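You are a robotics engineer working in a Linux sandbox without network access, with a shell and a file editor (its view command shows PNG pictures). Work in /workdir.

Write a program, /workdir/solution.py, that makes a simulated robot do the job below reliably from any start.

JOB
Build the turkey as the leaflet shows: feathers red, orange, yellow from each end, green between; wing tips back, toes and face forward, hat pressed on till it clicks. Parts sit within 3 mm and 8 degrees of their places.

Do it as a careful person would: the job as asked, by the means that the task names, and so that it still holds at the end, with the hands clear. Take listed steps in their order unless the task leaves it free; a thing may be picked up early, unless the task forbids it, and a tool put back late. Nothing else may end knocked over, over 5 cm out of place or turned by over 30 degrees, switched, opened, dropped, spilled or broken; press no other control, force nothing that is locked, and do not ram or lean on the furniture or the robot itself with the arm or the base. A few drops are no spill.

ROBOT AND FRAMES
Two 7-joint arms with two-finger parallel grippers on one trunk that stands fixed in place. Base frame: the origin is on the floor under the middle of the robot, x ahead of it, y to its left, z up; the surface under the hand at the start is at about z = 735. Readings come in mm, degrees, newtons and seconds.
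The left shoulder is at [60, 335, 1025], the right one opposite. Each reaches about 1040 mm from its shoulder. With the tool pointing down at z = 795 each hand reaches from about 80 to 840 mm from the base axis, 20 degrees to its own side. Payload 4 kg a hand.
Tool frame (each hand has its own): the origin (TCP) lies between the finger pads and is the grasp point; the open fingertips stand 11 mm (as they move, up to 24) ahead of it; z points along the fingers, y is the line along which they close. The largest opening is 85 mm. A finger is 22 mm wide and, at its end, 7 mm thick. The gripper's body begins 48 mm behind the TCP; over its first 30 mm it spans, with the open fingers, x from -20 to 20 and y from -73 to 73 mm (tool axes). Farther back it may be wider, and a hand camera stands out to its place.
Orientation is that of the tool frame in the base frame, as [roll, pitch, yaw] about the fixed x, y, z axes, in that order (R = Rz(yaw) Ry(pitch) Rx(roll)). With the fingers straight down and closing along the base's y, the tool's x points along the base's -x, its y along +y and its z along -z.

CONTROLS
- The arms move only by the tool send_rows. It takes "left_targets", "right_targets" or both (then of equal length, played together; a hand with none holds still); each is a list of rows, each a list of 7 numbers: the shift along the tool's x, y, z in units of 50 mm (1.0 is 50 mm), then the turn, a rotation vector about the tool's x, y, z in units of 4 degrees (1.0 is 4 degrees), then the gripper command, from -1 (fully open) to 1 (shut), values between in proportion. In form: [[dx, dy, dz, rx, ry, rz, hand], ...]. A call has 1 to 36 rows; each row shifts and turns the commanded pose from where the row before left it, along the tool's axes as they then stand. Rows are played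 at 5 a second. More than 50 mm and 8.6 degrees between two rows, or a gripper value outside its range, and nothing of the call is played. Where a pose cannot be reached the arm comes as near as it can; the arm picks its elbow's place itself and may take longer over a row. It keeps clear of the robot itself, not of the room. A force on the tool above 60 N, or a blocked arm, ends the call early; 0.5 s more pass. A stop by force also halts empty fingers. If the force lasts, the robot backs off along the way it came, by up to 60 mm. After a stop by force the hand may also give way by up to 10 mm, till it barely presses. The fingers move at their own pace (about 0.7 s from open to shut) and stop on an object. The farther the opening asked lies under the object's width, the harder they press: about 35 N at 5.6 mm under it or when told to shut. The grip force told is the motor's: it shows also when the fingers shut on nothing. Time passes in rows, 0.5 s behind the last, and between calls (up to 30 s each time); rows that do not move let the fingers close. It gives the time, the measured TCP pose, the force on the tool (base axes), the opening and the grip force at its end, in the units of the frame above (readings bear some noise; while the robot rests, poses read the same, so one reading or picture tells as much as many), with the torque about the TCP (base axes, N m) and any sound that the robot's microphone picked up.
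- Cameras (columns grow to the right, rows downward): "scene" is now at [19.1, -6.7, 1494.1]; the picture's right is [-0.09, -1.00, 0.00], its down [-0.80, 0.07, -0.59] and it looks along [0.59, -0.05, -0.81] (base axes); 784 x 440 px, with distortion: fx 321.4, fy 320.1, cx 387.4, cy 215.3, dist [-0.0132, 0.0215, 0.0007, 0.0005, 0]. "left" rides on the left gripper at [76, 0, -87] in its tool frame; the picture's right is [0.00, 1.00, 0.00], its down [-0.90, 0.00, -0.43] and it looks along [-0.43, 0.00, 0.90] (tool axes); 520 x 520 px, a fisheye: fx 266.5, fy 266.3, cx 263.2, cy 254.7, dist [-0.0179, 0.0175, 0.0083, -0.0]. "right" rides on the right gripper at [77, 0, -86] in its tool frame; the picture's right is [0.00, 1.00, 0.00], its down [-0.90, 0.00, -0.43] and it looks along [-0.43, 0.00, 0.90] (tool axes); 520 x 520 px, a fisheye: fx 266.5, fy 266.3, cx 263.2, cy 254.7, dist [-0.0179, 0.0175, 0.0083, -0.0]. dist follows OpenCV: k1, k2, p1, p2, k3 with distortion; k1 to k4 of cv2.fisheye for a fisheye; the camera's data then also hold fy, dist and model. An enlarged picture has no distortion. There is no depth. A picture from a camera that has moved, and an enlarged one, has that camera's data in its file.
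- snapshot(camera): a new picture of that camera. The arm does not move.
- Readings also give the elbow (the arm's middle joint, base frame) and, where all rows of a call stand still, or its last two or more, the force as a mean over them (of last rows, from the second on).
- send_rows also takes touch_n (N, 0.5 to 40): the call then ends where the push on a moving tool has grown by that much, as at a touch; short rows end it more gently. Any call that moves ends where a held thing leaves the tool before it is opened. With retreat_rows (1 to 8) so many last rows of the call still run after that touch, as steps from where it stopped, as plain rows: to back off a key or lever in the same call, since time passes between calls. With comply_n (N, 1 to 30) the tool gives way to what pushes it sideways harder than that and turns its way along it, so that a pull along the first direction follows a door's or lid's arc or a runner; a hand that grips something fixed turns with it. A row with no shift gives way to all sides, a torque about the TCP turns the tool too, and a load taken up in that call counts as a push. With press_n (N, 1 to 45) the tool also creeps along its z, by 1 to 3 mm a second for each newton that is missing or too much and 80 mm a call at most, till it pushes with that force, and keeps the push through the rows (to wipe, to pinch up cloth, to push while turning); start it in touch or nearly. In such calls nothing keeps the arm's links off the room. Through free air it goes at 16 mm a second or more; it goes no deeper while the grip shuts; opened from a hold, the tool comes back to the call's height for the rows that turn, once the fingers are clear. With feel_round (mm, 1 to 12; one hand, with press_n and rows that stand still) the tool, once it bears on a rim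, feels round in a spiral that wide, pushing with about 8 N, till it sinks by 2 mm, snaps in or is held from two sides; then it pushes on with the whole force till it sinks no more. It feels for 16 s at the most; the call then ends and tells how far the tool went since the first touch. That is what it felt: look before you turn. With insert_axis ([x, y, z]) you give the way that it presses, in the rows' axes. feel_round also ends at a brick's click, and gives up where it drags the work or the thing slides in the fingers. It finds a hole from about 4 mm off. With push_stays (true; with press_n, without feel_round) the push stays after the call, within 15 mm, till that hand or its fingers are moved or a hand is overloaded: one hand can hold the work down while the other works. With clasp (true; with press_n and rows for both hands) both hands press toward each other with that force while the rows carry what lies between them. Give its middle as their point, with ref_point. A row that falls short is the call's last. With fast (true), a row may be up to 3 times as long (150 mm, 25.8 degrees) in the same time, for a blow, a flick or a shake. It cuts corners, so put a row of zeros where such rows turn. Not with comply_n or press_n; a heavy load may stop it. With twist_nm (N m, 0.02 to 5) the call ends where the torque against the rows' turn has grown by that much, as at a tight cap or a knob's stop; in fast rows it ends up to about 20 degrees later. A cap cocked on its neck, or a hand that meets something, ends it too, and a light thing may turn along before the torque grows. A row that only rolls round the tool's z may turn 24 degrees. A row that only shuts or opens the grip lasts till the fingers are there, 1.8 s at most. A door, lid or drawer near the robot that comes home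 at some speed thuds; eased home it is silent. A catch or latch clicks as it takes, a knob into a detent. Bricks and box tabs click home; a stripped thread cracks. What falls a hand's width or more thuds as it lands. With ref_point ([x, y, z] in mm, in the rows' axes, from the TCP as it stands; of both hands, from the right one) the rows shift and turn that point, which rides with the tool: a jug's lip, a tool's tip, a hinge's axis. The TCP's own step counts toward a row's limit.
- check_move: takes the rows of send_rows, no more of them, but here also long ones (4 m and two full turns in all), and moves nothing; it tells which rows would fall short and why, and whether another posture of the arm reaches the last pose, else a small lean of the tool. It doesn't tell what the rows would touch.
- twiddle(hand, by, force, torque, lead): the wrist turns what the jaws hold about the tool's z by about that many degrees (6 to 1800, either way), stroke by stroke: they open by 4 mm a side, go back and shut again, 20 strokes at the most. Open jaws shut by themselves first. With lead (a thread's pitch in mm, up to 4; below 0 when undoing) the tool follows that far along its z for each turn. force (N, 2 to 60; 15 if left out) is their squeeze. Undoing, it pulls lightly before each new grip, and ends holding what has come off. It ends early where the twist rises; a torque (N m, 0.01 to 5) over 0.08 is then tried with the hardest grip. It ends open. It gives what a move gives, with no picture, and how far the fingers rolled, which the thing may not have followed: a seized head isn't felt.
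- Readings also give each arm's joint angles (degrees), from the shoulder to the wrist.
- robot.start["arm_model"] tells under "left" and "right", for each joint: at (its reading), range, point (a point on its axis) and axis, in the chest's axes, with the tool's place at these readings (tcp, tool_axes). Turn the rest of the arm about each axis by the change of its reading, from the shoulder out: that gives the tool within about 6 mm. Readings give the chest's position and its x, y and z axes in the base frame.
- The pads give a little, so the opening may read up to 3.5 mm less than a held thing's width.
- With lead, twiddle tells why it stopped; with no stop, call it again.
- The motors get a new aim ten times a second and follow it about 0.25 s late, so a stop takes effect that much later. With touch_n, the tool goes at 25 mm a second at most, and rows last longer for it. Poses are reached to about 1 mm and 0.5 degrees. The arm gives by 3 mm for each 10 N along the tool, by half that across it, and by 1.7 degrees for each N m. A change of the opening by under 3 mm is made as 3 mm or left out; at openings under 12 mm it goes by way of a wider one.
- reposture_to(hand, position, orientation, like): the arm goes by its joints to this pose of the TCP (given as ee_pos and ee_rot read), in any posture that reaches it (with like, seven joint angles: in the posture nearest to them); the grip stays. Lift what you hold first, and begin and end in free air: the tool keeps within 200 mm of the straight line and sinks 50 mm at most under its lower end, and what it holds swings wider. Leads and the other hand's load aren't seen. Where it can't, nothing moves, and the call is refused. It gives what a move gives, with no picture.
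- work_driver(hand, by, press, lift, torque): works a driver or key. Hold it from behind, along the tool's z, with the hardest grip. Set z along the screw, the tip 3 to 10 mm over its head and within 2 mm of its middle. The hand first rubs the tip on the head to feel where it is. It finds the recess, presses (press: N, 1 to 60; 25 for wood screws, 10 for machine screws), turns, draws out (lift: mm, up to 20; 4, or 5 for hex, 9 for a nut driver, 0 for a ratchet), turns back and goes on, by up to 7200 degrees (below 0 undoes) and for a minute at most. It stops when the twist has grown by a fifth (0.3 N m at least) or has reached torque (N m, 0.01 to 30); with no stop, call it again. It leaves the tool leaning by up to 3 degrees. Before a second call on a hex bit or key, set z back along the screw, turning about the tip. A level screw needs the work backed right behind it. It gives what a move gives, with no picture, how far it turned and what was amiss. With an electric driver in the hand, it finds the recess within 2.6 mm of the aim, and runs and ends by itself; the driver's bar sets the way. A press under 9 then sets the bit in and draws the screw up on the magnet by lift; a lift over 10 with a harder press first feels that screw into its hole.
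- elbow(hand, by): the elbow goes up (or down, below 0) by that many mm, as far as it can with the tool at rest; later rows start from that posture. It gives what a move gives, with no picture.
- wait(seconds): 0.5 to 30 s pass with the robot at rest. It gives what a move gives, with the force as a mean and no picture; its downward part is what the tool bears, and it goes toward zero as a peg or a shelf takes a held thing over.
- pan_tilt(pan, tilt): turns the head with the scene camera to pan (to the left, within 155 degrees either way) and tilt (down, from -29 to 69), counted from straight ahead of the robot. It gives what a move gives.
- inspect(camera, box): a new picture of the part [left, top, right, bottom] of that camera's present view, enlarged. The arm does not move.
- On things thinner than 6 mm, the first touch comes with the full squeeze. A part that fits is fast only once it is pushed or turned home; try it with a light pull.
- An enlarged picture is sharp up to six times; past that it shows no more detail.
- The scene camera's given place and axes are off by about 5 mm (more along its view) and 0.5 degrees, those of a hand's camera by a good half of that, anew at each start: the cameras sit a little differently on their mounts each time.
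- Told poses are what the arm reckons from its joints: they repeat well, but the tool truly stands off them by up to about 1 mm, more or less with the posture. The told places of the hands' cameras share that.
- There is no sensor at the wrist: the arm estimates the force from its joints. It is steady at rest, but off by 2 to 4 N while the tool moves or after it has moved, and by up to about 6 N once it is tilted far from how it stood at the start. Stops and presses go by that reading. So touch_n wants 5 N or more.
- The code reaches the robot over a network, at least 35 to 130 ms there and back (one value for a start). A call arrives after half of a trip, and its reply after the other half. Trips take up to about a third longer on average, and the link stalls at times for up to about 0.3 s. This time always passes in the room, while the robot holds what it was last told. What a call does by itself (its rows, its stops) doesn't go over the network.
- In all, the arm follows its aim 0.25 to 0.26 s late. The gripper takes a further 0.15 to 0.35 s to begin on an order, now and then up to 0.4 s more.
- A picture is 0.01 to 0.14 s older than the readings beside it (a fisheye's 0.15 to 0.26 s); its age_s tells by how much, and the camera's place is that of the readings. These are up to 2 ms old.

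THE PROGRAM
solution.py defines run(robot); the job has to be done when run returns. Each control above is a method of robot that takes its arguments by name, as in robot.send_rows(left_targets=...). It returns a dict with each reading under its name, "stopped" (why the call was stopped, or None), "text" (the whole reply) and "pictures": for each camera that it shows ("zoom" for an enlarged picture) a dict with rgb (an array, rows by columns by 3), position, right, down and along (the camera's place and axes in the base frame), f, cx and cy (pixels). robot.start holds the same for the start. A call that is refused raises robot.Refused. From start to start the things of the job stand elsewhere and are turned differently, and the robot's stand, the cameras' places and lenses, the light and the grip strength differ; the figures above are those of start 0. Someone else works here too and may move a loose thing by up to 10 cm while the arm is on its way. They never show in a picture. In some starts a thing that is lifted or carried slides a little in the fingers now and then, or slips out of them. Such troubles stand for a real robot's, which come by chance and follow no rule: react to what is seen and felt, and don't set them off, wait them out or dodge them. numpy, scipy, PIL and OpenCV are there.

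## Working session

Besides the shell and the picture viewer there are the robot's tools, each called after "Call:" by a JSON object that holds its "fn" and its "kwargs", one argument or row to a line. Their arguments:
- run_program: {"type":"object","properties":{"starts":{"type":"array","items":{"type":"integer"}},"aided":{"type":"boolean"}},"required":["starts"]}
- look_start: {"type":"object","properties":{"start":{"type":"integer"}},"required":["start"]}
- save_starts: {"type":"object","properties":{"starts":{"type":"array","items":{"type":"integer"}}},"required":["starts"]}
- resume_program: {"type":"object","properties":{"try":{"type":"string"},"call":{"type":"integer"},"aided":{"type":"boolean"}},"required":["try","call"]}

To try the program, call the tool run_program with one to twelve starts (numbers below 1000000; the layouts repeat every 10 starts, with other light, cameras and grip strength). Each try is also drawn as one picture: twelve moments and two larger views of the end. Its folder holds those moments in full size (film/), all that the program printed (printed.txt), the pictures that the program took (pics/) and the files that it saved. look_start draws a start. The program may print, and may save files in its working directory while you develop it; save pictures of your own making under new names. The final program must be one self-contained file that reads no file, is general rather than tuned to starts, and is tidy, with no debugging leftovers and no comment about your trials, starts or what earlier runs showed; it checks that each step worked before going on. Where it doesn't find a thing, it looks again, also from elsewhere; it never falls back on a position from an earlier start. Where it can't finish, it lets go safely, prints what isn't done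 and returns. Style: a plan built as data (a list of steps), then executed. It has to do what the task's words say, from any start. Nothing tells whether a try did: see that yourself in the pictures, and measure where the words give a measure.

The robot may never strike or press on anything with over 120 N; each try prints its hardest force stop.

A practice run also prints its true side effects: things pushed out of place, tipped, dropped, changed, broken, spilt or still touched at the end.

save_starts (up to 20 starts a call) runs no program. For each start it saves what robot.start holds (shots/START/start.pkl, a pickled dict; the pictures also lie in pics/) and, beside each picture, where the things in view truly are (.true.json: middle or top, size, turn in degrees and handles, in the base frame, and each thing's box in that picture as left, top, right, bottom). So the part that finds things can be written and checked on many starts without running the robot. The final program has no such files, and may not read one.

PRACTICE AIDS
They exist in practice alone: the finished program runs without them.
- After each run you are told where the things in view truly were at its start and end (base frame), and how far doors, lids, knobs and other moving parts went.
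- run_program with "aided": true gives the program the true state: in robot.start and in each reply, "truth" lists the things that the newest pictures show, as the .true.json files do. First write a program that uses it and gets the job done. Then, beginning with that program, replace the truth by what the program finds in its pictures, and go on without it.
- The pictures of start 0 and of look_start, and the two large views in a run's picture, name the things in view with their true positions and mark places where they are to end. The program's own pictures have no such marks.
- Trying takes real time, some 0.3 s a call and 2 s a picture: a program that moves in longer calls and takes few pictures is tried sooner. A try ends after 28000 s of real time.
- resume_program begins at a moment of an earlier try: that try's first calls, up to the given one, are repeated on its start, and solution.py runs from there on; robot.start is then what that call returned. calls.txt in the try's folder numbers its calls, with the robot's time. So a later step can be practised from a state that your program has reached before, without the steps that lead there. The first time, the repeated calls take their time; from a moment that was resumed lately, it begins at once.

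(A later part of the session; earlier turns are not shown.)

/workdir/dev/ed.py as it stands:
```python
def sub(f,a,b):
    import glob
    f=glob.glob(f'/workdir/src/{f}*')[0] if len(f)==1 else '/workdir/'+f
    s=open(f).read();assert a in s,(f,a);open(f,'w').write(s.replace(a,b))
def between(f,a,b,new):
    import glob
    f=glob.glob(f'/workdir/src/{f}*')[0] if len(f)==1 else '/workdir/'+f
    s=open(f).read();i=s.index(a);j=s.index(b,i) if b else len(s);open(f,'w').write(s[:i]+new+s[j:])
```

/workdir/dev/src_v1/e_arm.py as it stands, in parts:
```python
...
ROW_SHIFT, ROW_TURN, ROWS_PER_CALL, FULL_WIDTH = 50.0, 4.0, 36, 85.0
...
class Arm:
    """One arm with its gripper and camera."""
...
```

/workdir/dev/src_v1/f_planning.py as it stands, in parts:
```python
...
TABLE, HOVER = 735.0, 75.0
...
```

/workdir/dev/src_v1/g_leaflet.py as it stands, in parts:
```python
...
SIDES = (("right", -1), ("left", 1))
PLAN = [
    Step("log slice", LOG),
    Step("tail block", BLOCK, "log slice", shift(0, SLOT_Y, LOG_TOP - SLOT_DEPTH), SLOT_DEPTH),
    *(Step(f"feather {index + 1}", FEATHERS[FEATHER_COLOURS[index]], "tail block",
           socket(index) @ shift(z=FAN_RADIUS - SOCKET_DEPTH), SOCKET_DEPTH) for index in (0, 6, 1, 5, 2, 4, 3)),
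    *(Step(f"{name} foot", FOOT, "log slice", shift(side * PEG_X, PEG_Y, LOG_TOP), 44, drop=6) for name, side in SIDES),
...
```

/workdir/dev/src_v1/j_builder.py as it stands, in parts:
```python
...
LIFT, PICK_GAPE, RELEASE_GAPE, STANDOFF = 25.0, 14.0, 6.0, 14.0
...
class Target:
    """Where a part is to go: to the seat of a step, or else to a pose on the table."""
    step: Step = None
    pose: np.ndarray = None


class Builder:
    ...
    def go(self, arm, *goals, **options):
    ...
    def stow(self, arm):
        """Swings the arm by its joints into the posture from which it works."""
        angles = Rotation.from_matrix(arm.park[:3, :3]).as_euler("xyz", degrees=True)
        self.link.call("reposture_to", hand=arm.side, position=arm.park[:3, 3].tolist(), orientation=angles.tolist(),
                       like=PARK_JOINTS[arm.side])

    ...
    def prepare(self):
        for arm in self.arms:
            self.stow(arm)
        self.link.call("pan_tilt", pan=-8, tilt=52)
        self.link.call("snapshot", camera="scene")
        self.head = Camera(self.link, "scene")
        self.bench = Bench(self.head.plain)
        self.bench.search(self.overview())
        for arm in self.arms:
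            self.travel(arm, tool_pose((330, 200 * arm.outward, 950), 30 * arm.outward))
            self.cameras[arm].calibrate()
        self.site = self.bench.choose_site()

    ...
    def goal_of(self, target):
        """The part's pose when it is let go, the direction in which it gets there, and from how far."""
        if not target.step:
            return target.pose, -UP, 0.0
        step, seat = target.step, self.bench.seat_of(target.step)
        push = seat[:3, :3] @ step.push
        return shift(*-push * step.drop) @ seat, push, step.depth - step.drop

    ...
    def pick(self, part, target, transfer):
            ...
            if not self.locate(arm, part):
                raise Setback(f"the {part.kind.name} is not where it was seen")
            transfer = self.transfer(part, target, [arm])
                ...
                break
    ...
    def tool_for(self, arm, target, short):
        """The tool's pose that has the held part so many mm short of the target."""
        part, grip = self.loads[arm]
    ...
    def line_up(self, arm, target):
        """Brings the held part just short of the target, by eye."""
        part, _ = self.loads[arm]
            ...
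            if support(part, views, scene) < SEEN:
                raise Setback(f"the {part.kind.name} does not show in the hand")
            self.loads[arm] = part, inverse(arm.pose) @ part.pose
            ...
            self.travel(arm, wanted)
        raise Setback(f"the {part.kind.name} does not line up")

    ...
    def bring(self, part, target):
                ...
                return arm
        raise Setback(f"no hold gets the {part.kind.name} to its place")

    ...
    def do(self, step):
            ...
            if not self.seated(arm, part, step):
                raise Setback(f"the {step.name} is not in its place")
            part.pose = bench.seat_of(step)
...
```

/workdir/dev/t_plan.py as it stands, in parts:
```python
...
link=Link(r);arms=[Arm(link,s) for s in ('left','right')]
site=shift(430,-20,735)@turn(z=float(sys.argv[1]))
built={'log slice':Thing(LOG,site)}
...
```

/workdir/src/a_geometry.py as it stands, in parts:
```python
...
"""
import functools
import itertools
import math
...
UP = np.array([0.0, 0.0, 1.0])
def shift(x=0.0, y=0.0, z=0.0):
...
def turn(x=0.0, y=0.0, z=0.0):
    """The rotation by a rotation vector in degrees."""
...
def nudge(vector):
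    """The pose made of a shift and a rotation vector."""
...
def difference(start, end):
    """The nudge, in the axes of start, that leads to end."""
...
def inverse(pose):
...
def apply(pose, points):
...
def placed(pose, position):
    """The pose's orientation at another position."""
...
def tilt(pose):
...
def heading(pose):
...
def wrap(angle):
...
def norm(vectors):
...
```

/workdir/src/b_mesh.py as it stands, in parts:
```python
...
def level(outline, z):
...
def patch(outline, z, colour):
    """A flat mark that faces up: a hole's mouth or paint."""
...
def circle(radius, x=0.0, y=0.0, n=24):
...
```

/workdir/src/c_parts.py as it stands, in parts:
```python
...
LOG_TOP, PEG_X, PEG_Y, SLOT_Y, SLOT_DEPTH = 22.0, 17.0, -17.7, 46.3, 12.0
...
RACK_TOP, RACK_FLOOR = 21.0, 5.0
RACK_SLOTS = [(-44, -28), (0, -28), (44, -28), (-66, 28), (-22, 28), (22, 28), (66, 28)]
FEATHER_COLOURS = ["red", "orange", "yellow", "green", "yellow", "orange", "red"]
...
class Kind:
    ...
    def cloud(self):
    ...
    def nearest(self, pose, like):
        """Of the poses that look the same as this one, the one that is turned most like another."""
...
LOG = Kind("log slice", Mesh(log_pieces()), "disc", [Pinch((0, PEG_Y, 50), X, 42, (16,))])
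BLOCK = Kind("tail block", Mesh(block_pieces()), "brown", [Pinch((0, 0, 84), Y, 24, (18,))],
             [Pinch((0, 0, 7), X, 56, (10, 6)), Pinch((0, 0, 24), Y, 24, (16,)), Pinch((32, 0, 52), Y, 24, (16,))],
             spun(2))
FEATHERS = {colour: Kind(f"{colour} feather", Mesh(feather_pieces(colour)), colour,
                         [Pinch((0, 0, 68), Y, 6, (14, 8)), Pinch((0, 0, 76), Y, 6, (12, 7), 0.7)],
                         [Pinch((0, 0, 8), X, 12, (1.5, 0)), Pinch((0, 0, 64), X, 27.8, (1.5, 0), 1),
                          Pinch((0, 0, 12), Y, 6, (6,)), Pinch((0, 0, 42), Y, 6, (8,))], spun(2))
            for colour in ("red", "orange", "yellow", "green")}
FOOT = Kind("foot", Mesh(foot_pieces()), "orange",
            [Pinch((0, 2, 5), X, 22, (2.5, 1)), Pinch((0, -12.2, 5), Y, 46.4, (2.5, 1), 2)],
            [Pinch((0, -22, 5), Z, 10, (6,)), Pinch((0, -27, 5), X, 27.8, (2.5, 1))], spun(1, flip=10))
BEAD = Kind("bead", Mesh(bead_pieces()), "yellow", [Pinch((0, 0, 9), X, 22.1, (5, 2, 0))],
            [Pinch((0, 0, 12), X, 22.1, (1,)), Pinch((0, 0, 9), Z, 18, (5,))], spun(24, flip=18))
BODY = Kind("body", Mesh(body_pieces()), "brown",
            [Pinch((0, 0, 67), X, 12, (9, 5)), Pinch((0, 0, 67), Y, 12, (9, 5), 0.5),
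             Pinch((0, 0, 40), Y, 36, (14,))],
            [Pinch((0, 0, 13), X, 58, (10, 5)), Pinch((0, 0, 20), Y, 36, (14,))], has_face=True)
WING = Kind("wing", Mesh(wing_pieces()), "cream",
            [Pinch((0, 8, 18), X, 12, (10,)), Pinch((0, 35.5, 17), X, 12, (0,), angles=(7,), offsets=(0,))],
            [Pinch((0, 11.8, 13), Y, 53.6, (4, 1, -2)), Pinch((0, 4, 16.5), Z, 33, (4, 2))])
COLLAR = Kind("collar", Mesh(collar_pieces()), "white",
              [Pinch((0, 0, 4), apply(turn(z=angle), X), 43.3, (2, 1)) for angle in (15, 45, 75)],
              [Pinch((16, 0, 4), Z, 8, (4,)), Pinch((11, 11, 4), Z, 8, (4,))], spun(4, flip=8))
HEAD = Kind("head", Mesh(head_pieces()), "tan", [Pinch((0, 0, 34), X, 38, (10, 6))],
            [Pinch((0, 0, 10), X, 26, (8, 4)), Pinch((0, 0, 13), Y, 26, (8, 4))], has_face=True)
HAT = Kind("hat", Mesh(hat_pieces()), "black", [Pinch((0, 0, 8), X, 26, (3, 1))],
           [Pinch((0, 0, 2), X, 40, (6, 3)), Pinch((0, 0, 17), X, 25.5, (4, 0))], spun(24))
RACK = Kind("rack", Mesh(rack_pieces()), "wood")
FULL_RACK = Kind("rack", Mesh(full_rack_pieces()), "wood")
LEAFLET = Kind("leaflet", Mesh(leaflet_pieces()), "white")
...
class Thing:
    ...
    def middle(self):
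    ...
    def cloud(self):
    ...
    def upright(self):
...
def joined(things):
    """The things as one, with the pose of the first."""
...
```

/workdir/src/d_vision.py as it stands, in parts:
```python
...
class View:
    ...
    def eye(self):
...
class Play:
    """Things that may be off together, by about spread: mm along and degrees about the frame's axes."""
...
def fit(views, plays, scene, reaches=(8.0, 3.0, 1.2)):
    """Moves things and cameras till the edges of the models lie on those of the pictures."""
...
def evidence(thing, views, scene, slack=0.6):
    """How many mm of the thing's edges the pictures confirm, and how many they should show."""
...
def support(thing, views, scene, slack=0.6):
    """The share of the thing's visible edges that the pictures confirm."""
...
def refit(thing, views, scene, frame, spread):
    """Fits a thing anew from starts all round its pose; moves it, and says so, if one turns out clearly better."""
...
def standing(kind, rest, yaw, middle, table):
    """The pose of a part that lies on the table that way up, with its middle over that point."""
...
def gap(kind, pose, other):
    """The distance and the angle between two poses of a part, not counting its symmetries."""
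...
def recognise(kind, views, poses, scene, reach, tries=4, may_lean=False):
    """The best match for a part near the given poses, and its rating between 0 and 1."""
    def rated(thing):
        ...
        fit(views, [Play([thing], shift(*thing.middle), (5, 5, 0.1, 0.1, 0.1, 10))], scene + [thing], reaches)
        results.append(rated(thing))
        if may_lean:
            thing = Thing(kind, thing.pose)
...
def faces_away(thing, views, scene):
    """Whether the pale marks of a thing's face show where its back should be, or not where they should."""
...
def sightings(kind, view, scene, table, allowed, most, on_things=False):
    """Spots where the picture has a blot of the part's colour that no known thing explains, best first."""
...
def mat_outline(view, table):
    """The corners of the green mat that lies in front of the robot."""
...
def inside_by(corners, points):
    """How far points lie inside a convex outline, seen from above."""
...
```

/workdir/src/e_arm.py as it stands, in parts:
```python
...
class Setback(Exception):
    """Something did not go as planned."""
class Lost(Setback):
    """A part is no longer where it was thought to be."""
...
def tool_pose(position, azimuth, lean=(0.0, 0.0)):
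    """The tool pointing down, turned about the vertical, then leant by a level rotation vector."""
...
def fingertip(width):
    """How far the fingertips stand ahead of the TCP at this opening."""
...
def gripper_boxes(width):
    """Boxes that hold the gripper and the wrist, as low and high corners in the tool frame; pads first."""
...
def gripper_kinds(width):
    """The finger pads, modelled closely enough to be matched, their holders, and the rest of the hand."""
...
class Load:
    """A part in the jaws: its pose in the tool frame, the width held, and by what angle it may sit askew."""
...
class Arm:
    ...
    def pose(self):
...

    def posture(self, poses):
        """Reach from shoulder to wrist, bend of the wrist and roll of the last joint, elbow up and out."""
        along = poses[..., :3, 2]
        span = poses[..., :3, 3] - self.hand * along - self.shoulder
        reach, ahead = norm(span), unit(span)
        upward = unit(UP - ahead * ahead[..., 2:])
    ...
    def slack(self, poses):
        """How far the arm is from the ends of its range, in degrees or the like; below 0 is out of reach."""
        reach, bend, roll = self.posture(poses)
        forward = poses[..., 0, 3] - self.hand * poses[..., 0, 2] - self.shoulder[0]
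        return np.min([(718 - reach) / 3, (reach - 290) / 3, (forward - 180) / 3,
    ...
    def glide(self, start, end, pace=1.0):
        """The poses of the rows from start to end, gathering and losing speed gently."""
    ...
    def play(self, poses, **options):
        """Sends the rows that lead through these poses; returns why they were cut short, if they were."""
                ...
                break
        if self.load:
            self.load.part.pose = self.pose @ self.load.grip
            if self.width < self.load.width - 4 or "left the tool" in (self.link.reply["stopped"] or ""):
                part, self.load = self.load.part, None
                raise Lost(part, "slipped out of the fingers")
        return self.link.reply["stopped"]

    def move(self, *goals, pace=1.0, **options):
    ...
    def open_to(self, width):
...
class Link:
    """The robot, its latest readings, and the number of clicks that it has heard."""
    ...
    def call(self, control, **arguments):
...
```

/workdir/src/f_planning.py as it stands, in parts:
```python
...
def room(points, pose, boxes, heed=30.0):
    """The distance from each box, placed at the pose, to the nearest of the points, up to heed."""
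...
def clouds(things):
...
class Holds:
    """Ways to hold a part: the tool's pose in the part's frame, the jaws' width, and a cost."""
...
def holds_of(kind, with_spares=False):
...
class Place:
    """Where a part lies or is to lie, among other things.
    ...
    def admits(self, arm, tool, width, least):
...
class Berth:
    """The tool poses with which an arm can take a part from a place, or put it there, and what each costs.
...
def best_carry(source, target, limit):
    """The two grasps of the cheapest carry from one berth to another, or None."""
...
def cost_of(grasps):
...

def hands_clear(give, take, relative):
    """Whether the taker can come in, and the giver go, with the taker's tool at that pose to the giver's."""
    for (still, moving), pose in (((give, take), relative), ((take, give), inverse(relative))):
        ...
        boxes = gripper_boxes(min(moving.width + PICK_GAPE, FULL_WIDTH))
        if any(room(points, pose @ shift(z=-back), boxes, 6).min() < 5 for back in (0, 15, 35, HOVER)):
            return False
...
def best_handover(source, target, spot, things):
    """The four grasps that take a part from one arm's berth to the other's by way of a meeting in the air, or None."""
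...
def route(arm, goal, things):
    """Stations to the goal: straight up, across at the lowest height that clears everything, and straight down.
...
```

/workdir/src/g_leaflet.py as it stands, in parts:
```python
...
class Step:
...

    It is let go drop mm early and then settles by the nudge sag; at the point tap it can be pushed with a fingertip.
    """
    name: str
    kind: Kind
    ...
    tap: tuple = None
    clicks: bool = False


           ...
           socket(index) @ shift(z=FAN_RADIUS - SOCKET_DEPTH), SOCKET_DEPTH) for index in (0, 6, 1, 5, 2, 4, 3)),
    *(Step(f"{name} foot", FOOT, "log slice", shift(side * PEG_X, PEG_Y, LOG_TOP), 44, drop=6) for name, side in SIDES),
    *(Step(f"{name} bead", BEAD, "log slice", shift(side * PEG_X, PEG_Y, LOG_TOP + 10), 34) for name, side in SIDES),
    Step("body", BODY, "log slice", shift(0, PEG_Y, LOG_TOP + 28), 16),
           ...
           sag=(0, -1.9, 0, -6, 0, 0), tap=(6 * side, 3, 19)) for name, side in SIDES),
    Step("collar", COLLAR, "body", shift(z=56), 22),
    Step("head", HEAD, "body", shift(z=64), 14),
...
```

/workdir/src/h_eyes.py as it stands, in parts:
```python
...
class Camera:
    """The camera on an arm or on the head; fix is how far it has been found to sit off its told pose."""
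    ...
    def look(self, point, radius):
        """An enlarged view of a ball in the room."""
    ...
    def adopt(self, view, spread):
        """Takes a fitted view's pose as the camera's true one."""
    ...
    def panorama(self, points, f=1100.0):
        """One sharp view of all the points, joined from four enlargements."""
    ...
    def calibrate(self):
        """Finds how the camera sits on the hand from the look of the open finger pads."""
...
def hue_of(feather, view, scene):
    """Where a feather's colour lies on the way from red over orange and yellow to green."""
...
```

```bash
cd /workdir && PYTHONPATH=dev python - <<'E'
from ed import *
sub('e','''        if self.load:
            self.load.part.pose = self.pose @ self.load.grip
            if self.width < self.load.width - 4 or "left the tool" in (self.link.reply["stopped"] or ""):
                part, self.load = self.load.part, None
                raise Lost(part, "slipped out of the fingers")
        return self.link.reply["stopped"]
''','''        stopped = self.link.reply["stopped"]
        if self.load:
            self.load.part.pose = self.pose @ self.load.grip
            if stopped and "left the tool" in stopped:
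                self.link.call("wait", seconds=1)
            if self.width < self.load.width - 4:
                part, self.load = self.load.part, None
                raise Lost(part, "slipped out of the fingers")
        return stopped
''')
sub('d','''        results.append(rated(thing))
''','''        if kind.has_face and faces_away(thing, views, scene + [thing]):
            thing.pose = thing.pose @ turn(z=180)
        results.append(rated(thing))
''')
sub('g','''    It is let go drop mm early and then settles by the nudge sag; at the point tap it can be pushed with a fingertip.
''','''    It is let go drop mm early and then settles by the nudge sag; at the point tap it can be pushed with a fingertip.
    Once the part named under is on, it can't be taken off again.
''')
sub('g','''    clicks: bool = False
''','''    under: str = None
    clicks: bool = False
''')
sub('g','''44, drop=6) for name, side in SIDES),''','''44, drop=6, under=f"{name} bead")
      for name, side in SIDES),''')
sub('g','''LOG_TOP + 10), 34) for name, side in SIDES),''','''LOG_TOP + 10), 34, under="body")
      for name, side in SIDES),''')
sub('g','shift(z=56), 22),','shift(z=56), 22, under="head"),')
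E
cat > src/i_bench.py <<'E'
# ----------------------------------------------------------------------------- what is where

GLIMPSED, SEEN, SURE = 0.12, 0.25, 0.4
LIFT, STANDOFF = 25.0, 14.0
KIT = [step.kind for step in PLAN]
SEARCH_ORDER = [LOG, BLOCK, BODY, HEAD, HAT, FOOT, BEAD, WING, COLLAR, *FEATHERS.values()]


def yaws_of(kind, rest, step=12):
    """Turns about the vertical that cover all the looks of a part that lies this way up."""
    return np.arange(0, 360 / sum((rest @ twin)[2] @ rest[2] > 0.999 for twin in kind.twins), step)


def upright_poses(kind, spot):
    return [standing(kind, np.eye(4), yaw, spot, TABLE) for yaw in yaws_of(kind, np.eye(4))]


class Bench:
    """What is known of the table: the mat, the leaflet, the rack, the loose parts and the built ones."""

    def __init__(self, plain):
        self.mat = mat_outline(plain, TABLE)
        poses = [standing(LEAFLET, np.eye(4), yaw, self.mat.mean(0) + (180, 0), TABLE) for yaw in range(-110, -69, 4)]
        _, self.leaflet = recognise(LEAFLET, [plain], poses, [], 280)
        self.rack, self.loose, self.built = [], [], {}
        self.site, self.last_loss = None, np.r_[self.mat.mean(0), TABLE]

    @property
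    def things(self):
        return [self.leaflet] + self.rack[:1] + self.loose + self.turkey

    @property
    def turkey(self):
        return list(self.built.values())

    def without(self, *parts):
        return [thing for thing in self.things if thing not in parts]

    def missing(self, kind):
        return KIT.count(kind) - sum(thing.kind is kind for thing in self.things)

    def forget(self, part):
        self.last_loss = part.middle
        self.rack, self.loose = ([thing for thing in things if thing is not part] for things in (self.rack, self.loose))

    # --- finding things

    def on_mat(self, points):
        return inside_by(self.mat, points) > 8

    def any_poses(self, kind, spot):
        """All the ways a part could lie at a spot: on the table, or on the log or the rack if they are there."""
        floors = [TABLE] + [TABLE + top for thing in self.things for base, top in ((LOG, LOG_TOP), (RACK, RACK_TOP))
                            if thing.kind is base and norm(thing.cloud[:, :2] - spot[:2]).min() < 15]
        return [standing(kind, rest, yaw, spot, floor)
                for floor in floors for rest, _ in kind.rests for yaw in yaws_of(kind, rest)]

    def homes(self, kind):
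        """The seats and slots into which a part may have fallen."""
        poses = [self.seat_of(step) for step in PLAN if step.kind is kind and step.host in self.built]
        if kind in FEATHERS.values():
            poses += [rack.pose @ shift(x, y, RACK_FLOOR) for rack in self.rack[:1] for x, y in RACK_SLOTS]
        return [pose for pose in poses if all(norm(thing.pose[:3, 3] - pose[:3, 3]) > 4 for thing in self.things)]

    def best_of(self, matches, least):
        chosen = []
        for rating, thing in sorted(matches, key=lambda match: -match[0]):
            twins = [other for other in self.things if other.kind is thing.kind]
            if rating > least and all(norm(thing.middle - other.middle) > 10 for other in chosen + twins):
                chosen.append(thing)
        return chosen

    def standing_ones(self, kind, view, count):
        """The best matches for a part that stands upright anywhere on the mat."""
        spots = sightings(kind, view, self.things, TABLE, self.on_mat, count + 3)
        return self.best_of([recognise(kind, [view], upright_poses(kind, spot), self.things, 0.7 * kind.mesh.radius)
                             for spot in spots], SEEN)[:count]

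    def guesses(self, kind, view, hand):
        """Whatever may be the part, lying in any way, best first."""
        scene = self.things + hand
        matches = [recognise(kind, [view], [pose], scene, 8) for pose in self.homes(kind)]
        for spot in sightings(kind, view, scene, TABLE, self.on_mat, 4, on_things=True):
            matches.append(recognise(kind, [view], self.any_poses(kind, spot), scene, 0.7 * kind.mesh.radius + 5))
        return self.best_of(matches, GLIMPSED)

    def find_rack(self, view):
        """Adds the rack and the feathers in it, told apart by their hues."""
        for full in self.standing_ones(FULL_RACK, view, 1):
            feathers = [Thing(FEATHERS["orange"], full.pose @ shift(x, y, RACK_FLOOR)) for x, y in RACK_SLOTS]
            hues = [hue_of(feather, view, feathers) for feather in feathers]
            colours = sorted(FEATHER_COLOURS, key=list(FEATHERS).index)
            feathers = [Thing(FEATHERS[colour], feathers[index].pose) for index, colour in zip(np.argsort(hues), colours)]
            self.rack = [Thing(RACK, full.pose)] + feathers
            self.loose += feathers

    def search(self, view):
        """Adds the parts that stand in view and are not yet known."""
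        for kind in SEARCH_ORDER:
            if kind is BLOCK and not self.rack:
                self.find_rack(view)
            if self.missing(kind) and kind not in FEATHERS.values():
                self.loose += self.standing_ones(kind, view, self.missing(kind))

    def review(self, view):
        """Follows whatever has been pushed or moved since it was last seen."""
        for group in filter(None, (self.turkey, self.rack)):
            whole, scene = joined(group), self.without(*group)
            rating, seen = recognise(whole.kind, [view], [whole.pose], scene, 15)
            if rating < SURE:
                rating, seen = recognise(whole.kind, [view], upright_poses(whole.kind, whole.middle), scene, 130)
            if rating > SEEN and max(gap(whole.kind, whole.pose, seen.pose)) > 6:
                for thing in group:
                    thing.pose = seen.pose @ inverse(whole.pose) @ thing.pose
        for part in [part for part in self.loose if part not in self.rack and part.upright]:
            if recognise(part.kind, [view], [part.pose], self.without(part), 12)[0] < SEEN:
                self.loose.remove(part)
                self.loose += self.standing_ones(part.kind, view, 1) or [part]

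    # --- the turkey

    def seat_of(self, step):
        return self.built[step.host].pose @ step.seat

    def misfit(self, part, step):
        """How far a part is short of its seat, how far beside it, and by what angle it is turned from it."""
        seat = self.seat_of(step) @ nudge(step.sag)
        off = difference(seat, part.kind.nearest(part.pose, seat))
        return -off[:3] @ step.push, norm(np.cross(off[:3], step.push)), norm(off[3:])

    def way_out(self, part):
        """The shift that frees a loose part: off its peg or out of its hole if it is on one, else up."""
        for step in PLAN:
            if step.kind is part.kind and step.host in self.built:
                short, beside, _ = self.misfit(part, step)
                if beside < 6 and -12 < short < step.depth + 2:
                    return self.seat_of(step)[:3, :3] @ step.push * (short - step.depth - STANDOFF)
        return UP * LIFT

    def carried_by(self, name):
        """A built part and all that sits on it."""
        return [self.built[name]] + [thing for step in PLAN if step.host == name and step.name in self.built
                                     for thing in self.carried_by(step.name)]

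    def turkey_plays(self):
        """How the log may have slid, and each built part within its seat; the parts start out square in their seats."""
        plays = []
        for step in PLAN:
            if step.name in self.built:
                thing = self.built[step.name]
                if step.host:
                    thing.pose = self.seat_of(step) @ nudge(step.sag)
                spread = (0.4, 0.4, 0.3, 0.5, 0.7, 1.5) if step.host else (2, 2, 0.6, 0.15, 0.15, 2)
                plays.append(Play(self.carried_by(step.name), thing.pose, spread))
        return plays

    # --- making room

    def in_the_way(self, site):
        """The things that the turkey would cover or hem in at this site."""
        def crowded(thing):
            x, y, _ = apply(inverse(site), thing.cloud).T
            return min(np.hypot(x, y).min() - 120, np.hypot(np.maximum(abs(x) - 125, 0), y - SLOT_Y).min() - 70) < 0
        return [thing for thing in self.things if thing.kind is not LOG and crowded(thing)]

    def choose_site(self):
        """Where to build: within easy reach of both arms, with little in the way, facing just past the head."""
        def site_at(x, y):
            return shift(x, y, TABLE) @ turn(z=math.degrees(math.atan2(y, x)) - 105)

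        def cost(site):
            blocking = sum(1 if thing in self.loose else 20 for thing in self.in_the_way(site))
            tall = clouds(thing for thing in self.things if thing.kind in (RACK, BLOCK))
            tail = apply(site, [(x, SLOT_Y, 0) for x in (-125, 0, 125)])
            nearness = np.maximum(150 - norm(tall[:, None, :2] - tail[:, :2]).min(initial=150), 0) / 20
            return blocking + nearness + (norm(site[:2, 3] - (430, -20)) / 90) ** 2

        sites = [site_at(x, y) for x in range(390, 531, 20) for y in range(-110, 91, 20)]
        self.site = min(sites, key=lambda site: cost(site) + max(100 - inside_by(self.mat, site[:2, 3]), 0))

    def free_spot(self, part, arms):
        """An open spot on the mat, within easy reach of these arms and not far from the part."""
        spots = np.array(list(itertools.product(range(300, 760, 25), range(-650, 500, 25))), float)
        turkey = apply(self.site, [(x, SLOT_Y, 0) for x in range(-125, 126, 25)] + level(circle(84), 0))
        others = np.r_[clouds(self.without(part))[::5, :2], turkey[:, :2]]
        space = np.minimum(cKDTree(others).query(spots)[0], inside_by(self.mat, spots) + 20) - part.kind.mesh.radius
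        reach = np.array([norm(spots - arm.shoulder[:2]) for arm in arms])
        cost = np.maximum(90 - space, 0) / 10 + np.maximum(reach.max(0) - 600, 0) / 15 + np.maximum(400 - reach.min(0), 0) / 15
        return spots[(cost + norm(spots - part.middle[:2]) / 300).argmin()]


E
git mv 2>/dev/null; rm src/j_builder.py
cat > src/j_crew.py <<'E'
# ----------------------------------------------------------------------------- moving and looking

PARK_JOINTS = {"left": [-43, 2, -1, 106, 0, 72, 113], "right": [-49, 2, -6, 106, 0, 72, 113]}


class Crew:
    """The two arms and the three cameras, at work among the things on the table."""

    def __init__(self, robot):
        self.link = Link(robot)
        self.arms = [Arm(self.link, side) for side in ("left", "right")]
        self.cameras = {arm: Camera(self.link, arm.side, arm) for arm in self.arms}
        self.head = self.bench = None

    # --- getting about

    def other(self, arm):
        return self.arms[1 - self.arms.index(arm)]

    def travel(self, arm, goal, alone=True):
        """Moves the arm, and what it holds, clear of everything to a pose; if alone, the other arm makes way first."""
        if alone:
            self.park(self.other(arm))
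        things = self.bench.without(arm.load.part) if arm.load else self.bench.things
        arm.move(*route(arm, goal, things + self.other(arm).gripper))

    def park(self, *arms):
        for arm in arms:
            if not arm.parked:
                self.travel(arm, arm.park, alone=False)

    def stow(self, arm):
        """Swings the arm by its joints into the posture from which it works."""
        angles = Rotation.from_matrix(arm.park[:3, :3]).as_euler("xyz", degrees=True)
        self.link.call("reposture_to", hand=arm.side, position=arm.park[:3, 3].tolist(), orientation=angles.tolist(),
                       like=PARK_JOINTS[arm.side])

    # --- taking stock

    def take_stock(self):
        """Finds the things on the table, finds out how the hands' cameras sit, and chooses where to build."""
        for arm in self.arms:
            self.stow(arm)
        self.link.call("pan_tilt", pan=-8, tilt=52)
        self.link.call("snapshot", camera="scene")
        self.head = Camera(self.link, "scene")
        self.bench = Bench(self.head.plain)
        self.bench.search(self.overview())
        for arm in self.arms:
            for x, y in ((330, 200), (400, 330), (380, 40)):
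                self.travel(arm, tool_pose((x, y * arm.outward, 950), 30 * arm.outward))
                if self.cameras[arm].calibrate():
                    break
        for kind in SEARCH_ORDER:
            while self.bench.missing(kind) and self.seek(kind):
                pass
        self.bench.choose_site()

    def overview(self):
        self.park(*self.arms)
        return self.head.panorama(np.array(level(self.bench.mat, TABLE) + level(self.bench.mat, TABLE + 150)))

    def vantages(self, focus, points, elevation, distance):
        """The nearer arm that has a view of the points, and the poses from which it has."""
        for arm in sorted(self.arms, key=lambda arm: norm(focus - arm.shoulder)):
            if found := self.cameras[arm].vantages(focus, points, self.bench.things, elevation, distance):
                return arm, found
        return None, []

    def look_from(self, arm, tool, focus, radius):
        arm.opening = FULL_WIDTH
        self.travel(arm, tool)
        return self.cameras[arm].look(focus, radius)

    def lookouts(self):
        """Views of the table and the hand that shows in them: from the head, then from above, patch by patch."""
        yield self.overview(), []
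        bench, loss = self.bench, np.r_[self.bench.last_loss[:2], TABLE]
        spots = np.array([(x, y, TABLE) for x in range(330, 1000, 190) for y in range(-660, 500, 190)], float)
        spots = sorted(spots[inside_by(bench.mat, spots) > -20], key=lambda spot: norm(spot - loss))
        for spot, elevation in [(loss, 80), (loss, 50)] + [(spot, 70) for spot in spots]:
            arm, vantages = self.vantages(spot, spot + level(circle(40, n=8) + circle(100, n=16), 25), elevation, 330)
            if vantages:
                yield self.look_from(arm, vantages[0][1], spot, 170), arm.gripper

    def examine(self, guess):
        """Looks closely at a supposed part from two sides; gives it as it truly lies, or None."""
        kind, bench = guess.kind, self.bench
        arm, vantages = self.vantages(guess.middle, guess.cloud[::len(kind.cloud) // 40], 60, 170 + kind.mesh.radius)
        if not vantages:
            return None
        aside = [vantage for vantage in vantages if abs(wrap(vantage[0] - vantages[0][0])) > 50]
        views = [self.look_from(arm, tool, guess.middle, kind.mesh.radius + 45) for _, tool in vantages[:1] + aside[:1]]
        matches = [recognise(kind, views, poses, bench.things, 30, 8, may_lean=True)
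                   for poses in ([guess.pose], bench.any_poses(kind, guess.middle))]
        return next(iter(bench.best_of(matches, SURE)), None)

    def seek(self, kind):
        """Looks for a part everywhere, however it may lie; whether one was found."""
        bench, refuted = self.bench, []
        for view, hand in self.lookouts():
            if kind in FEATHERS.values() and not bench.rack:
                bench.find_rack(view)
                if bench.rack:
                    return True
                continue
            for guess in bench.guesses(kind, view, hand)[:2]:
                if all(norm(guess.middle - spot) > 20 for spot in refuted):
                    if part := self.examine(guess):
                        bench.loose.append(part)
                        return True
                    refuted.append(guess.middle)
        return False

    # --- looking closely

    def locate(self, arm, part):
        """Finds a part and its neighbours again with the hand that hovers over it."""
        bench, kind = self.bench, part.kind
        view, others = self.cameras[arm].look(part.middle, kind.mesh.radius + 70), bench.without(part) + arm.gripper
        if part in bench.rack:
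            scene = others + [part]
            fit([view], [Play(bench.rack, shift(*part.middle), (8, 8, 0.1, 0.1, 0.1, 2))], scene, (20, 8, 3))
            fit([view], [Play(bench.rack, shift(*part.middle), (1, 1, 0.1, 0.1, 0.1, 1)),
                         Play([part], part.pose, (0.3, 0.3, 0.2, 1, 1, 1))], scene, (3, 1.2))
            if support(bench.rack[0], [view], scene) < SEEN:
                raise Setback("the rack is not where it was seen")
            rating, seen = support(part, [view], scene), part
        elif part.upright and part.cloud[:, 2].min() < TABLE + 3:
            poses = upright_poses(kind, part.middle)
            poses = [pose for pose in poses if not kind.has_face or gap(kind, pose, part.pose)[1] < 90]
            rating, seen = recognise(kind, [view], poses, others, 30)
        else:
            views = [view, self.head.look(part.middle, kind.mesh.radius + 50)]
            rating, seen = recognise(kind, views, [part.pose], others, 12, may_lean=True)
        if rating < SURE:
            raise Lost(part, "is not where it was seen")
        part.pose = kind.nearest(seen.pose, part.pose)
        for thing in bench.loose:
            if thing is not part and thing not in bench.rack and norm(thing.middle - part.middle) < 130:
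                rating, seen = recognise(thing.kind, [view], [thing.pose], bench.without(thing) + arm.gripper, 20)
                if rating > SURE:
                    thing.pose = seen.pose

    def tie_head(self, arm, part):
        """Finds how the head's camera sits, from a part whose place the hand's camera has just told."""
        view = self.head.look(part.middle, part.kind.mesh.radius + 25)
        scene = self.bench.things + arm.gripper
        fit([view], [Play([part], part.pose, (0.01,) * 6)], scene, (25, 10, 4, 1.5))
        if support(part, [view], scene) > SURE:
            self.head.adopt(view, (1, 1, 2, 0.05, 0.05, 0.2))

    def views_of(self, arm, focus, radius=75):
        """Views of a point from this hand, from the head and from the other hand if it is out; and what is in them."""
        views, scene = [self.cameras[arm].look(focus, radius), self.head.look(focus, radius + 15)], self.bench.things
        other = self.other(arm)
        if not other.parked:
            views.append(replace(self.cameras[other].look(focus, radius), spread=(1.5, 1.5, 1.5, 0.3, 0.3, 0.3)))
            scene += other.gripper
        return views, scene + arm.gripper

    def fit_turkey(self, views, scene):
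        """Follows the turkey as a whole, if it has slid a little."""
        turkey = self.bench.turkey
        fit(views, [Play(turkey, turkey[0].pose, (6, 6, 0.3, 0.1, 0.1, 4))], scene, (14, 6))

    def measure(self, part, views, scene, frame, spread, widest, at_turkey):
        """Fits a part that is off by about spread, or at worst by widest; gives the share of its edges that show."""
        if at_turkey:
            self.fit_turkey(views, scene)
        for _ in range(2):
            plays = self.bench.turkey_plays() if at_turkey else []
            fit(views, plays + [Play([part], frame, spread)], scene, (5, 2.5, 1.2))
            if not refit(part, views, scene, frame, widest):
                break
        return support(part, views, scene)

    def second_eye(self, arm, focus, reached):
        """Brings the other hand's camera to where it sees from the side what this arm does, up to the pose reached."""
        helper = self.other(arm)
        if helper.parked:
            points = clouds([arm.load.part] + self.bench.turkey)
            things = self.bench.things + arm.gripper + [Thing(thing.kind, reached) for thing in arm.gripper]
            for _, tool in self.cameras[helper].vantages(focus, points[norm(points - focus) < 24][::4], things, 25, 240):
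                apart = (helper.wrist(tool) - arm.wrist(arm.pose))[1] * helper.outward
                if apart > 130:
                    helper.opening = FULL_WIDTH
                    return self.travel(helper, tool, alone=False)
        return None

    def inspect(self):
        """Looks the turkey over from both sides. Gives the steps whose parts are amiss, with the parts still in sight."""
        bench, views, amiss = self.bench, [], {}
        log = bench.turkey[0].pose
        focus, front = apply(log, (0, 0, 90)), heading(log) - 90
        for arm in self.arms:
            vantages = self.cameras[arm].vantages(focus, np.array([focus]), bench.things[:1], 45, 330)
            if vantages:
                _, tool = min(vantages, key=lambda vantage: abs(wrap(vantage[0] - front + 35 * arm.outward)))
                views.append(replace(self.look_from(arm, tool, focus, 135), spread=(1, 1, 1, 0.25, 0.25, 0.25)))
        self.park(*self.arms)
        views.append(self.head.look(focus, 150))
        self.fit_turkey(views, bench.things)
        fit(views, bench.turkey_plays(), bench.things, (5, 2.5, 1.2))
        for step in PLAN[1:]:
            part = bench.built.get(step.name)
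            if part and evidence(part, views, bench.things)[1] > 60:
                if support(part, views, bench.things) < 0.55:
                    refit(part, views, bench.things, part.pose, (4, 4, 4, 8, 8, 8))
                short, beside, angle = bench.misfit(part, step)
                if support(part, views, bench.things) < SEEN:
                    amiss[step] = None
                elif math.hypot(short, beside) > 2.8 or angle > 7.5:
                    amiss[step] = part
        return amiss


E
cat > src/k_builder.py <<'E'
# ----------------------------------------------------------------------------- doing the work

MOST_SETBACKS = 30


@dataclass
class Target:
    """Where a part is to go: to the seat of a step, or else to a pose on the table."""
    step: Step = None
    pose: np.ndarray = None


class Builder(Crew):
    """Carries out the steps of the plan."""

    # --- choosing how to move a part

    def goal_of(self, target):
        """The part's pose when it is let go, the direction in which it gets there, and from how far."""
        if not target.step:
            return target.pose, -UP, 0.0
        step, seat = target.step, self.bench.seat_of(target.step)
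        push = seat[:3, :3] @ step.push
        return shift(*-push * step.drop) @ seat, push, step.depth - step.drop

    def origin(self, part):
        return Place(part.kind, part.pose, self.bench.way_out(part), PICK_GAPE, self.bench.without(part))

    def destination(self, part, target):
        goal, push, depth = self.goal_of(target)
        return Place(part.kind, goal, -push * (depth + STANDOFF), RELEASE_GAPE, self.bench.without(part))

    def berth(self, arm, part, target, holds):
        """At the turkey, the hand's camera is best in front."""
        return Berth(arm, self.destination(part, target), holds, -self.bench.site[:3, 1] * bool(target.step))

    def direct(self, part, target):
        """The grasps of the best single carry to the target, or None."""
        holds, origin = holds_of(part.kind), self.origin(part)
        berths = [self.berth(arm, part, target, holds) for arm in self.arms]
        for rocks in ((0,), (-14, -7, 7, 14)):
            found = [best_carry(Berth(berth.arm, origin, holds, rocks=rocks), berth, 16) for berth in berths]
            if any(found):
                return min(filter(None, found), key=cost_of)
        return None

    def stopover(self, part, target, limit):
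        """The best stop on the table from which one carry gets to the target, with the grasps that get there.

        With no target, it is the stop at which the part stands most nearly upright.
        """
        kind, best = part.kind, None
        holds = holds_of(kind, not (target and part.upright))
        rests = [rest for rest, firmness in kind.rests if firmness > 6.5 and (not target or tilt(rest) < 1)]
        finals = [self.berth(arm, part, target, holds_of(kind)) for arm in self.arms] if target else [None]
        for arm in self.arms:
            source = Berth(arm, self.origin(part), holds, rocks=(0, -7, 7, -14, 14))
            for final, rest in itertools.product(finals, rests if np.isfinite(source.costs).any() else []):
                spot = self.bench.free_spot(part, (arm, final.arm) if final else self.arms)
                for yaw in yaws_of(kind, rest, 30):
                    stop = Target(pose=standing(kind, rest, yaw, spot, TABLE))
                    rest_of_way = tilt(rest) / 10
                    if final:
                        place = Place(kind, stop.pose, UP * LIFT, PICK_GAPE, self.bench.without(part))
                        onward = best_carry(Berth(final.arm, place, final.holds), final, limit)
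                        rest_of_way = cost_of(onward) if onward else np.inf
                    if grasps := rest_of_way < limit and best_carry(source, self.berth(arm, part, stop, holds),
                                                                    limit - rest_of_way):
                        best, limit = (stop, grasps), cost_of(grasps) + rest_of_way - 0.2
        return best

    def handover(self, part, target):
        """The grasps with which one hand passes the part to the other, which takes it to the target; or None."""
        found = []
        for giver, taker in itertools.permutations(self.arms):
            source = Berth(giver, self.origin(part), holds_of(part.kind, True))
            found.append(best_handover(source, self.berth(taker, part, target, holds_of(part.kind)),
                                       self.bench.free_spot(part, self.arms), self.bench.without(part)))
        return min(filter(None, found), key=cost_of, default=None)

    def next_leg(self, part, target):
        """Where to take the part next on its way to the target, and the grasps for that."""
        grasps = self.direct(part, target)
        cost = cost_of(grasps) if grasps else 30
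        if leg := cost > 8 and self.stopover(part, target, cost - 5):
            return leg
        if grasps := grasps or self.handover(part, target):
            return target, grasps
        if leg := self.stopover(part, None, 40):
            return leg
        raise Lost(part, "can't be taken where it lies")

    # --- taking parts

    def take(self, part, grasp, tool):
        """Comes down on the part from where the hand hovers, and shuts the jaws on it."""
        arm = grasp.arm
        self.travel(arm, tool @ shift(z=-HOVER), alone=False)
        arm.move(tool @ shift(z=-25), tool, pace=0.3, touch_n=10)
        gape = arm.opening
        arm.open_to(0)
        if abs(arm.width - grasp.width + 0.5) > 3:
            arm.open_to(gape)
            raise Setback(f"the jaws did not shut squarely on the {part.kind.name}")
        askew = gap(part.kind, part.pose, tool @ grasp.grip)[1]
        arm.load = Load(part, grasp.grip, grasp.width, 0.4 + askew / 2)

    def pick(self, part, grasp):
        """Takes the part from where it lies; False if it turns out to lie so that it needs another grasp."""
        arm, expected = grasp.arm, part.pose
        arm.opening = min(grasp.width + PICK_GAPE, FULL_WIDTH)
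        self.travel(arm, grasp.tool @ shift(z=-HOVER))
        self.locate(arm, part)
        tool, place = part.pose @ inverse(expected) @ grasp.tool, self.origin(part)
        if norm(difference(grasp.tool, tool)) > 22 or not place.admits(arm, tool, grasp.width, 0.7):
            return False
        self.take(part, grasp, tool)
        if part in self.bench.rack:
            self.bench.rack.remove(part)
        arm.move(shift(*place.way_out) @ arm.pose, pace=0.3)
        return True

    def gauge(self, arm, focus, at_turkey):
        """Finds how the held part sits in the jaws, and where the turkey stands; whether they both show."""
        load = arm.load
        views, scene = self.views_of(arm, focus)
        shown = self.measure(load.part, views, scene, arm.pose @ shift(z=12), (2, 0.3, 2, load.skew, 3, load.skew),
                             (5, 0.3, 5, load.skew, 9, load.skew), at_turkey)
        if load.part.kind.has_face and faces_away(load.part, views, scene):
            load.part.pose = load.part.pose @ turn(z=180)
        load.grip = inverse(arm.pose) @ load.part.pose
        return shown > SEEN and (not at_turkey or support(joined(self.bench.turkey), views, scene) > SEEN)

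    def hand_over(self, give, take):
        giver, taker, part = give.arm, take.arm, give.arm.load.part
        self.travel(giver, give.tool)
        if not self.gauge(giver, part.middle, False):
            raise Setback(f"the {part.kind.name} does not show in the hand")

        def taking():
            return part.kind.nearest(part.pose, take.tool @ take.grip) @ inverse(take.grip)

        taker.opening = min(take.width + PICK_GAPE, FULL_WIDTH)
        self.travel(taker, taking() @ shift(z=-HOVER), alone=False)
        shown = self.measure(part, *self.views_of(taker, part.middle), giver.pose @ shift(z=12),
                             (2, 2, 2, 1, 2, 1), (5, 1, 5, 1, 9, 1), False)
        if shown < SEEN or not hands_clear(give, take, inverse(giver.pose) @ taking(), 2):
            raise Setback(f"the {part.kind.name} can't be passed from hand to hand")
        self.take(part, take, taking())
        self.release(giver)
        self.park(giver)

    # --- placing parts

    def tool_for(self, arm, target, short):
        """The tool's pose that has the held part so many mm short of the target."""
        part, (goal, push, _) = arm.load.part, self.goal_of(target)
        return shift(*-push * short) @ part.kind.nearest(goal, part.pose) @ inverse(arm.load.grip)

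    def line_up(self, arm, target):
        """Brings the held part just short of the target, by eye."""
        part = arm.load.part
        for _ in range(5):
            goal, push, depth = self.goal_of(target)
            if not self.gauge(arm, (goal[:3, 3] - push * depth + part.middle) / 2, bool(target.step)):
                raise Setback(f"the {part.kind.name} or its place does not show as it should")
            wanted = self.tool_for(arm, target, depth + STANDOFF)
            off = difference(arm.pose, wanted)
            if norm(off[:3]) < 4 and norm(off[3:]) < 3:
                return
            if not self.destination(part, target).admits(arm, self.tool_for(arm, target, 0), arm.load.width, 0.2):
                raise Setback(f"the {part.kind.name} has shifted too far in the fingers")
            self.travel(arm, wanted, alone=False)
        raise Setback(f"the {part.kind.name} does not line up")

    def push(self, arm, target, start):
        """Pushes the held part from start mm short of the target till it is there or meets something.

        Gives how far short it is then. A push from the side may shove the turkey along, so that is checked by eye.
        """
        _, direction, _ = self.goal_of(target)
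        arm.play([self.tool_for(arm, target, short) for short in np.linspace(start, -1, int(start / 2) + 3)[1:]], touch_n=8)
        if direction[2] > -0.98 and not self.gauge(arm, arm.load.part.middle, True):
            return np.inf
        return direction @ (self.tool_for(arm, target, 0)[:3, 3] - arm.pose[:3, 3])

    def insert(self, arm, target):
        """Lines the held part up and pushes it home; if it catches, backs out and looks again, also from the side."""
        goal, direction, depth = self.goal_of(target)
        may_tap = bool(target.step and target.step.tap)
        for attempt in range(4):
            if target.step and (attempt or may_tap):
                point = apply(goal, target.step.tap) if may_tap else goal[:3, 3]
                self.second_eye(arm, point - direction * depth, self.tool_for(arm, target, 0))
            self.line_up(arm, target)
            lined_up = self.tool_for(arm, target, depth + STANDOFF)
            arm.move(self.tool_for(arm, target, depth + 4), pace=0.3)
            short = self.push(arm, target, depth + 4)
            if 2.5 < short < depth - 5:
                short = self.push(arm, target, short)
            if short < (depth - 6 if may_tap else 2.5):
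                return
            arm.move(lined_up, pace=0.3)
        raise Setback(f"the {arm.load.part.kind.name} does not go in")

    def press(self, arm, target, clicks):
        """Presses the held part on, harder and harder, till one more click than so many has been heard."""
        axis = self.goal_of(target)[1] @ arm.pose[:3, :3]
        for force in (15, 30, 45):
            if self.link.clicks == clicks:
                arm.play([arm.pose] * 8, press_n=force, insert_axis=axis.tolist())
        if self.link.clicks == clicks:
            arm.move(self.tool_for(arm, target, target.step.depth + STANDOFF), pace=0.3)
            raise Setback(f"the {target.step.name} did not click")

    def release(self, arm):
        arm.load = None
        arm.open_to(arm.width + RELEASE_GAPE)
        arm.move(arm.pose @ shift(z=-0.7 * HOVER), pace=0.4)

    def put_down(self, arm):
        """Sets what the arm holds on an open spot, however it sits in the fingers, and lets go."""
        load, kind = arm.load, arm.load.part.kind
        spot, holds = self.bench.free_spot(load.part, [arm]), Holds(inverse(load.grip)[None], np.array([load.width]), np.zeros(1))
        options = [(40.0, placed(arm.pose, np.r_[spot, arm.pose[2, 3] + TABLE - load.part.cloud[:, 2].min()]))]
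        for (rest, firmness), lift in itertools.product(kind.rests, (0, 4)):
            for yaw in yaws_of(kind, rest, 30):
                place = Place(kind, standing(kind, rest, yaw, spot, TABLE + lift), UP * LIFT, RELEASE_GAPE, [])
                grasp = Berth(arm, place, holds).grasp(0)
                options.append((grasp.cost + lift + 10 / firmness + tilt(rest) / 30, grasp.tool))
        tool = min(options, key=lambda option: option[0])[1]
        self.travel(arm, shift(z=40) @ tool)
        arm.play(arm.glide(arm.pose, tool, 0.1), touch_n=7)
        self.release(arm)

    def bring(self, part, target):
        """Gets the part to the target, by way of stops on the table or the other hand if need be; gives the arm."""
        for _ in range(10):
            leg, grasps = self.next_leg(part, target)
            if self.pick(part, grasps[0]):
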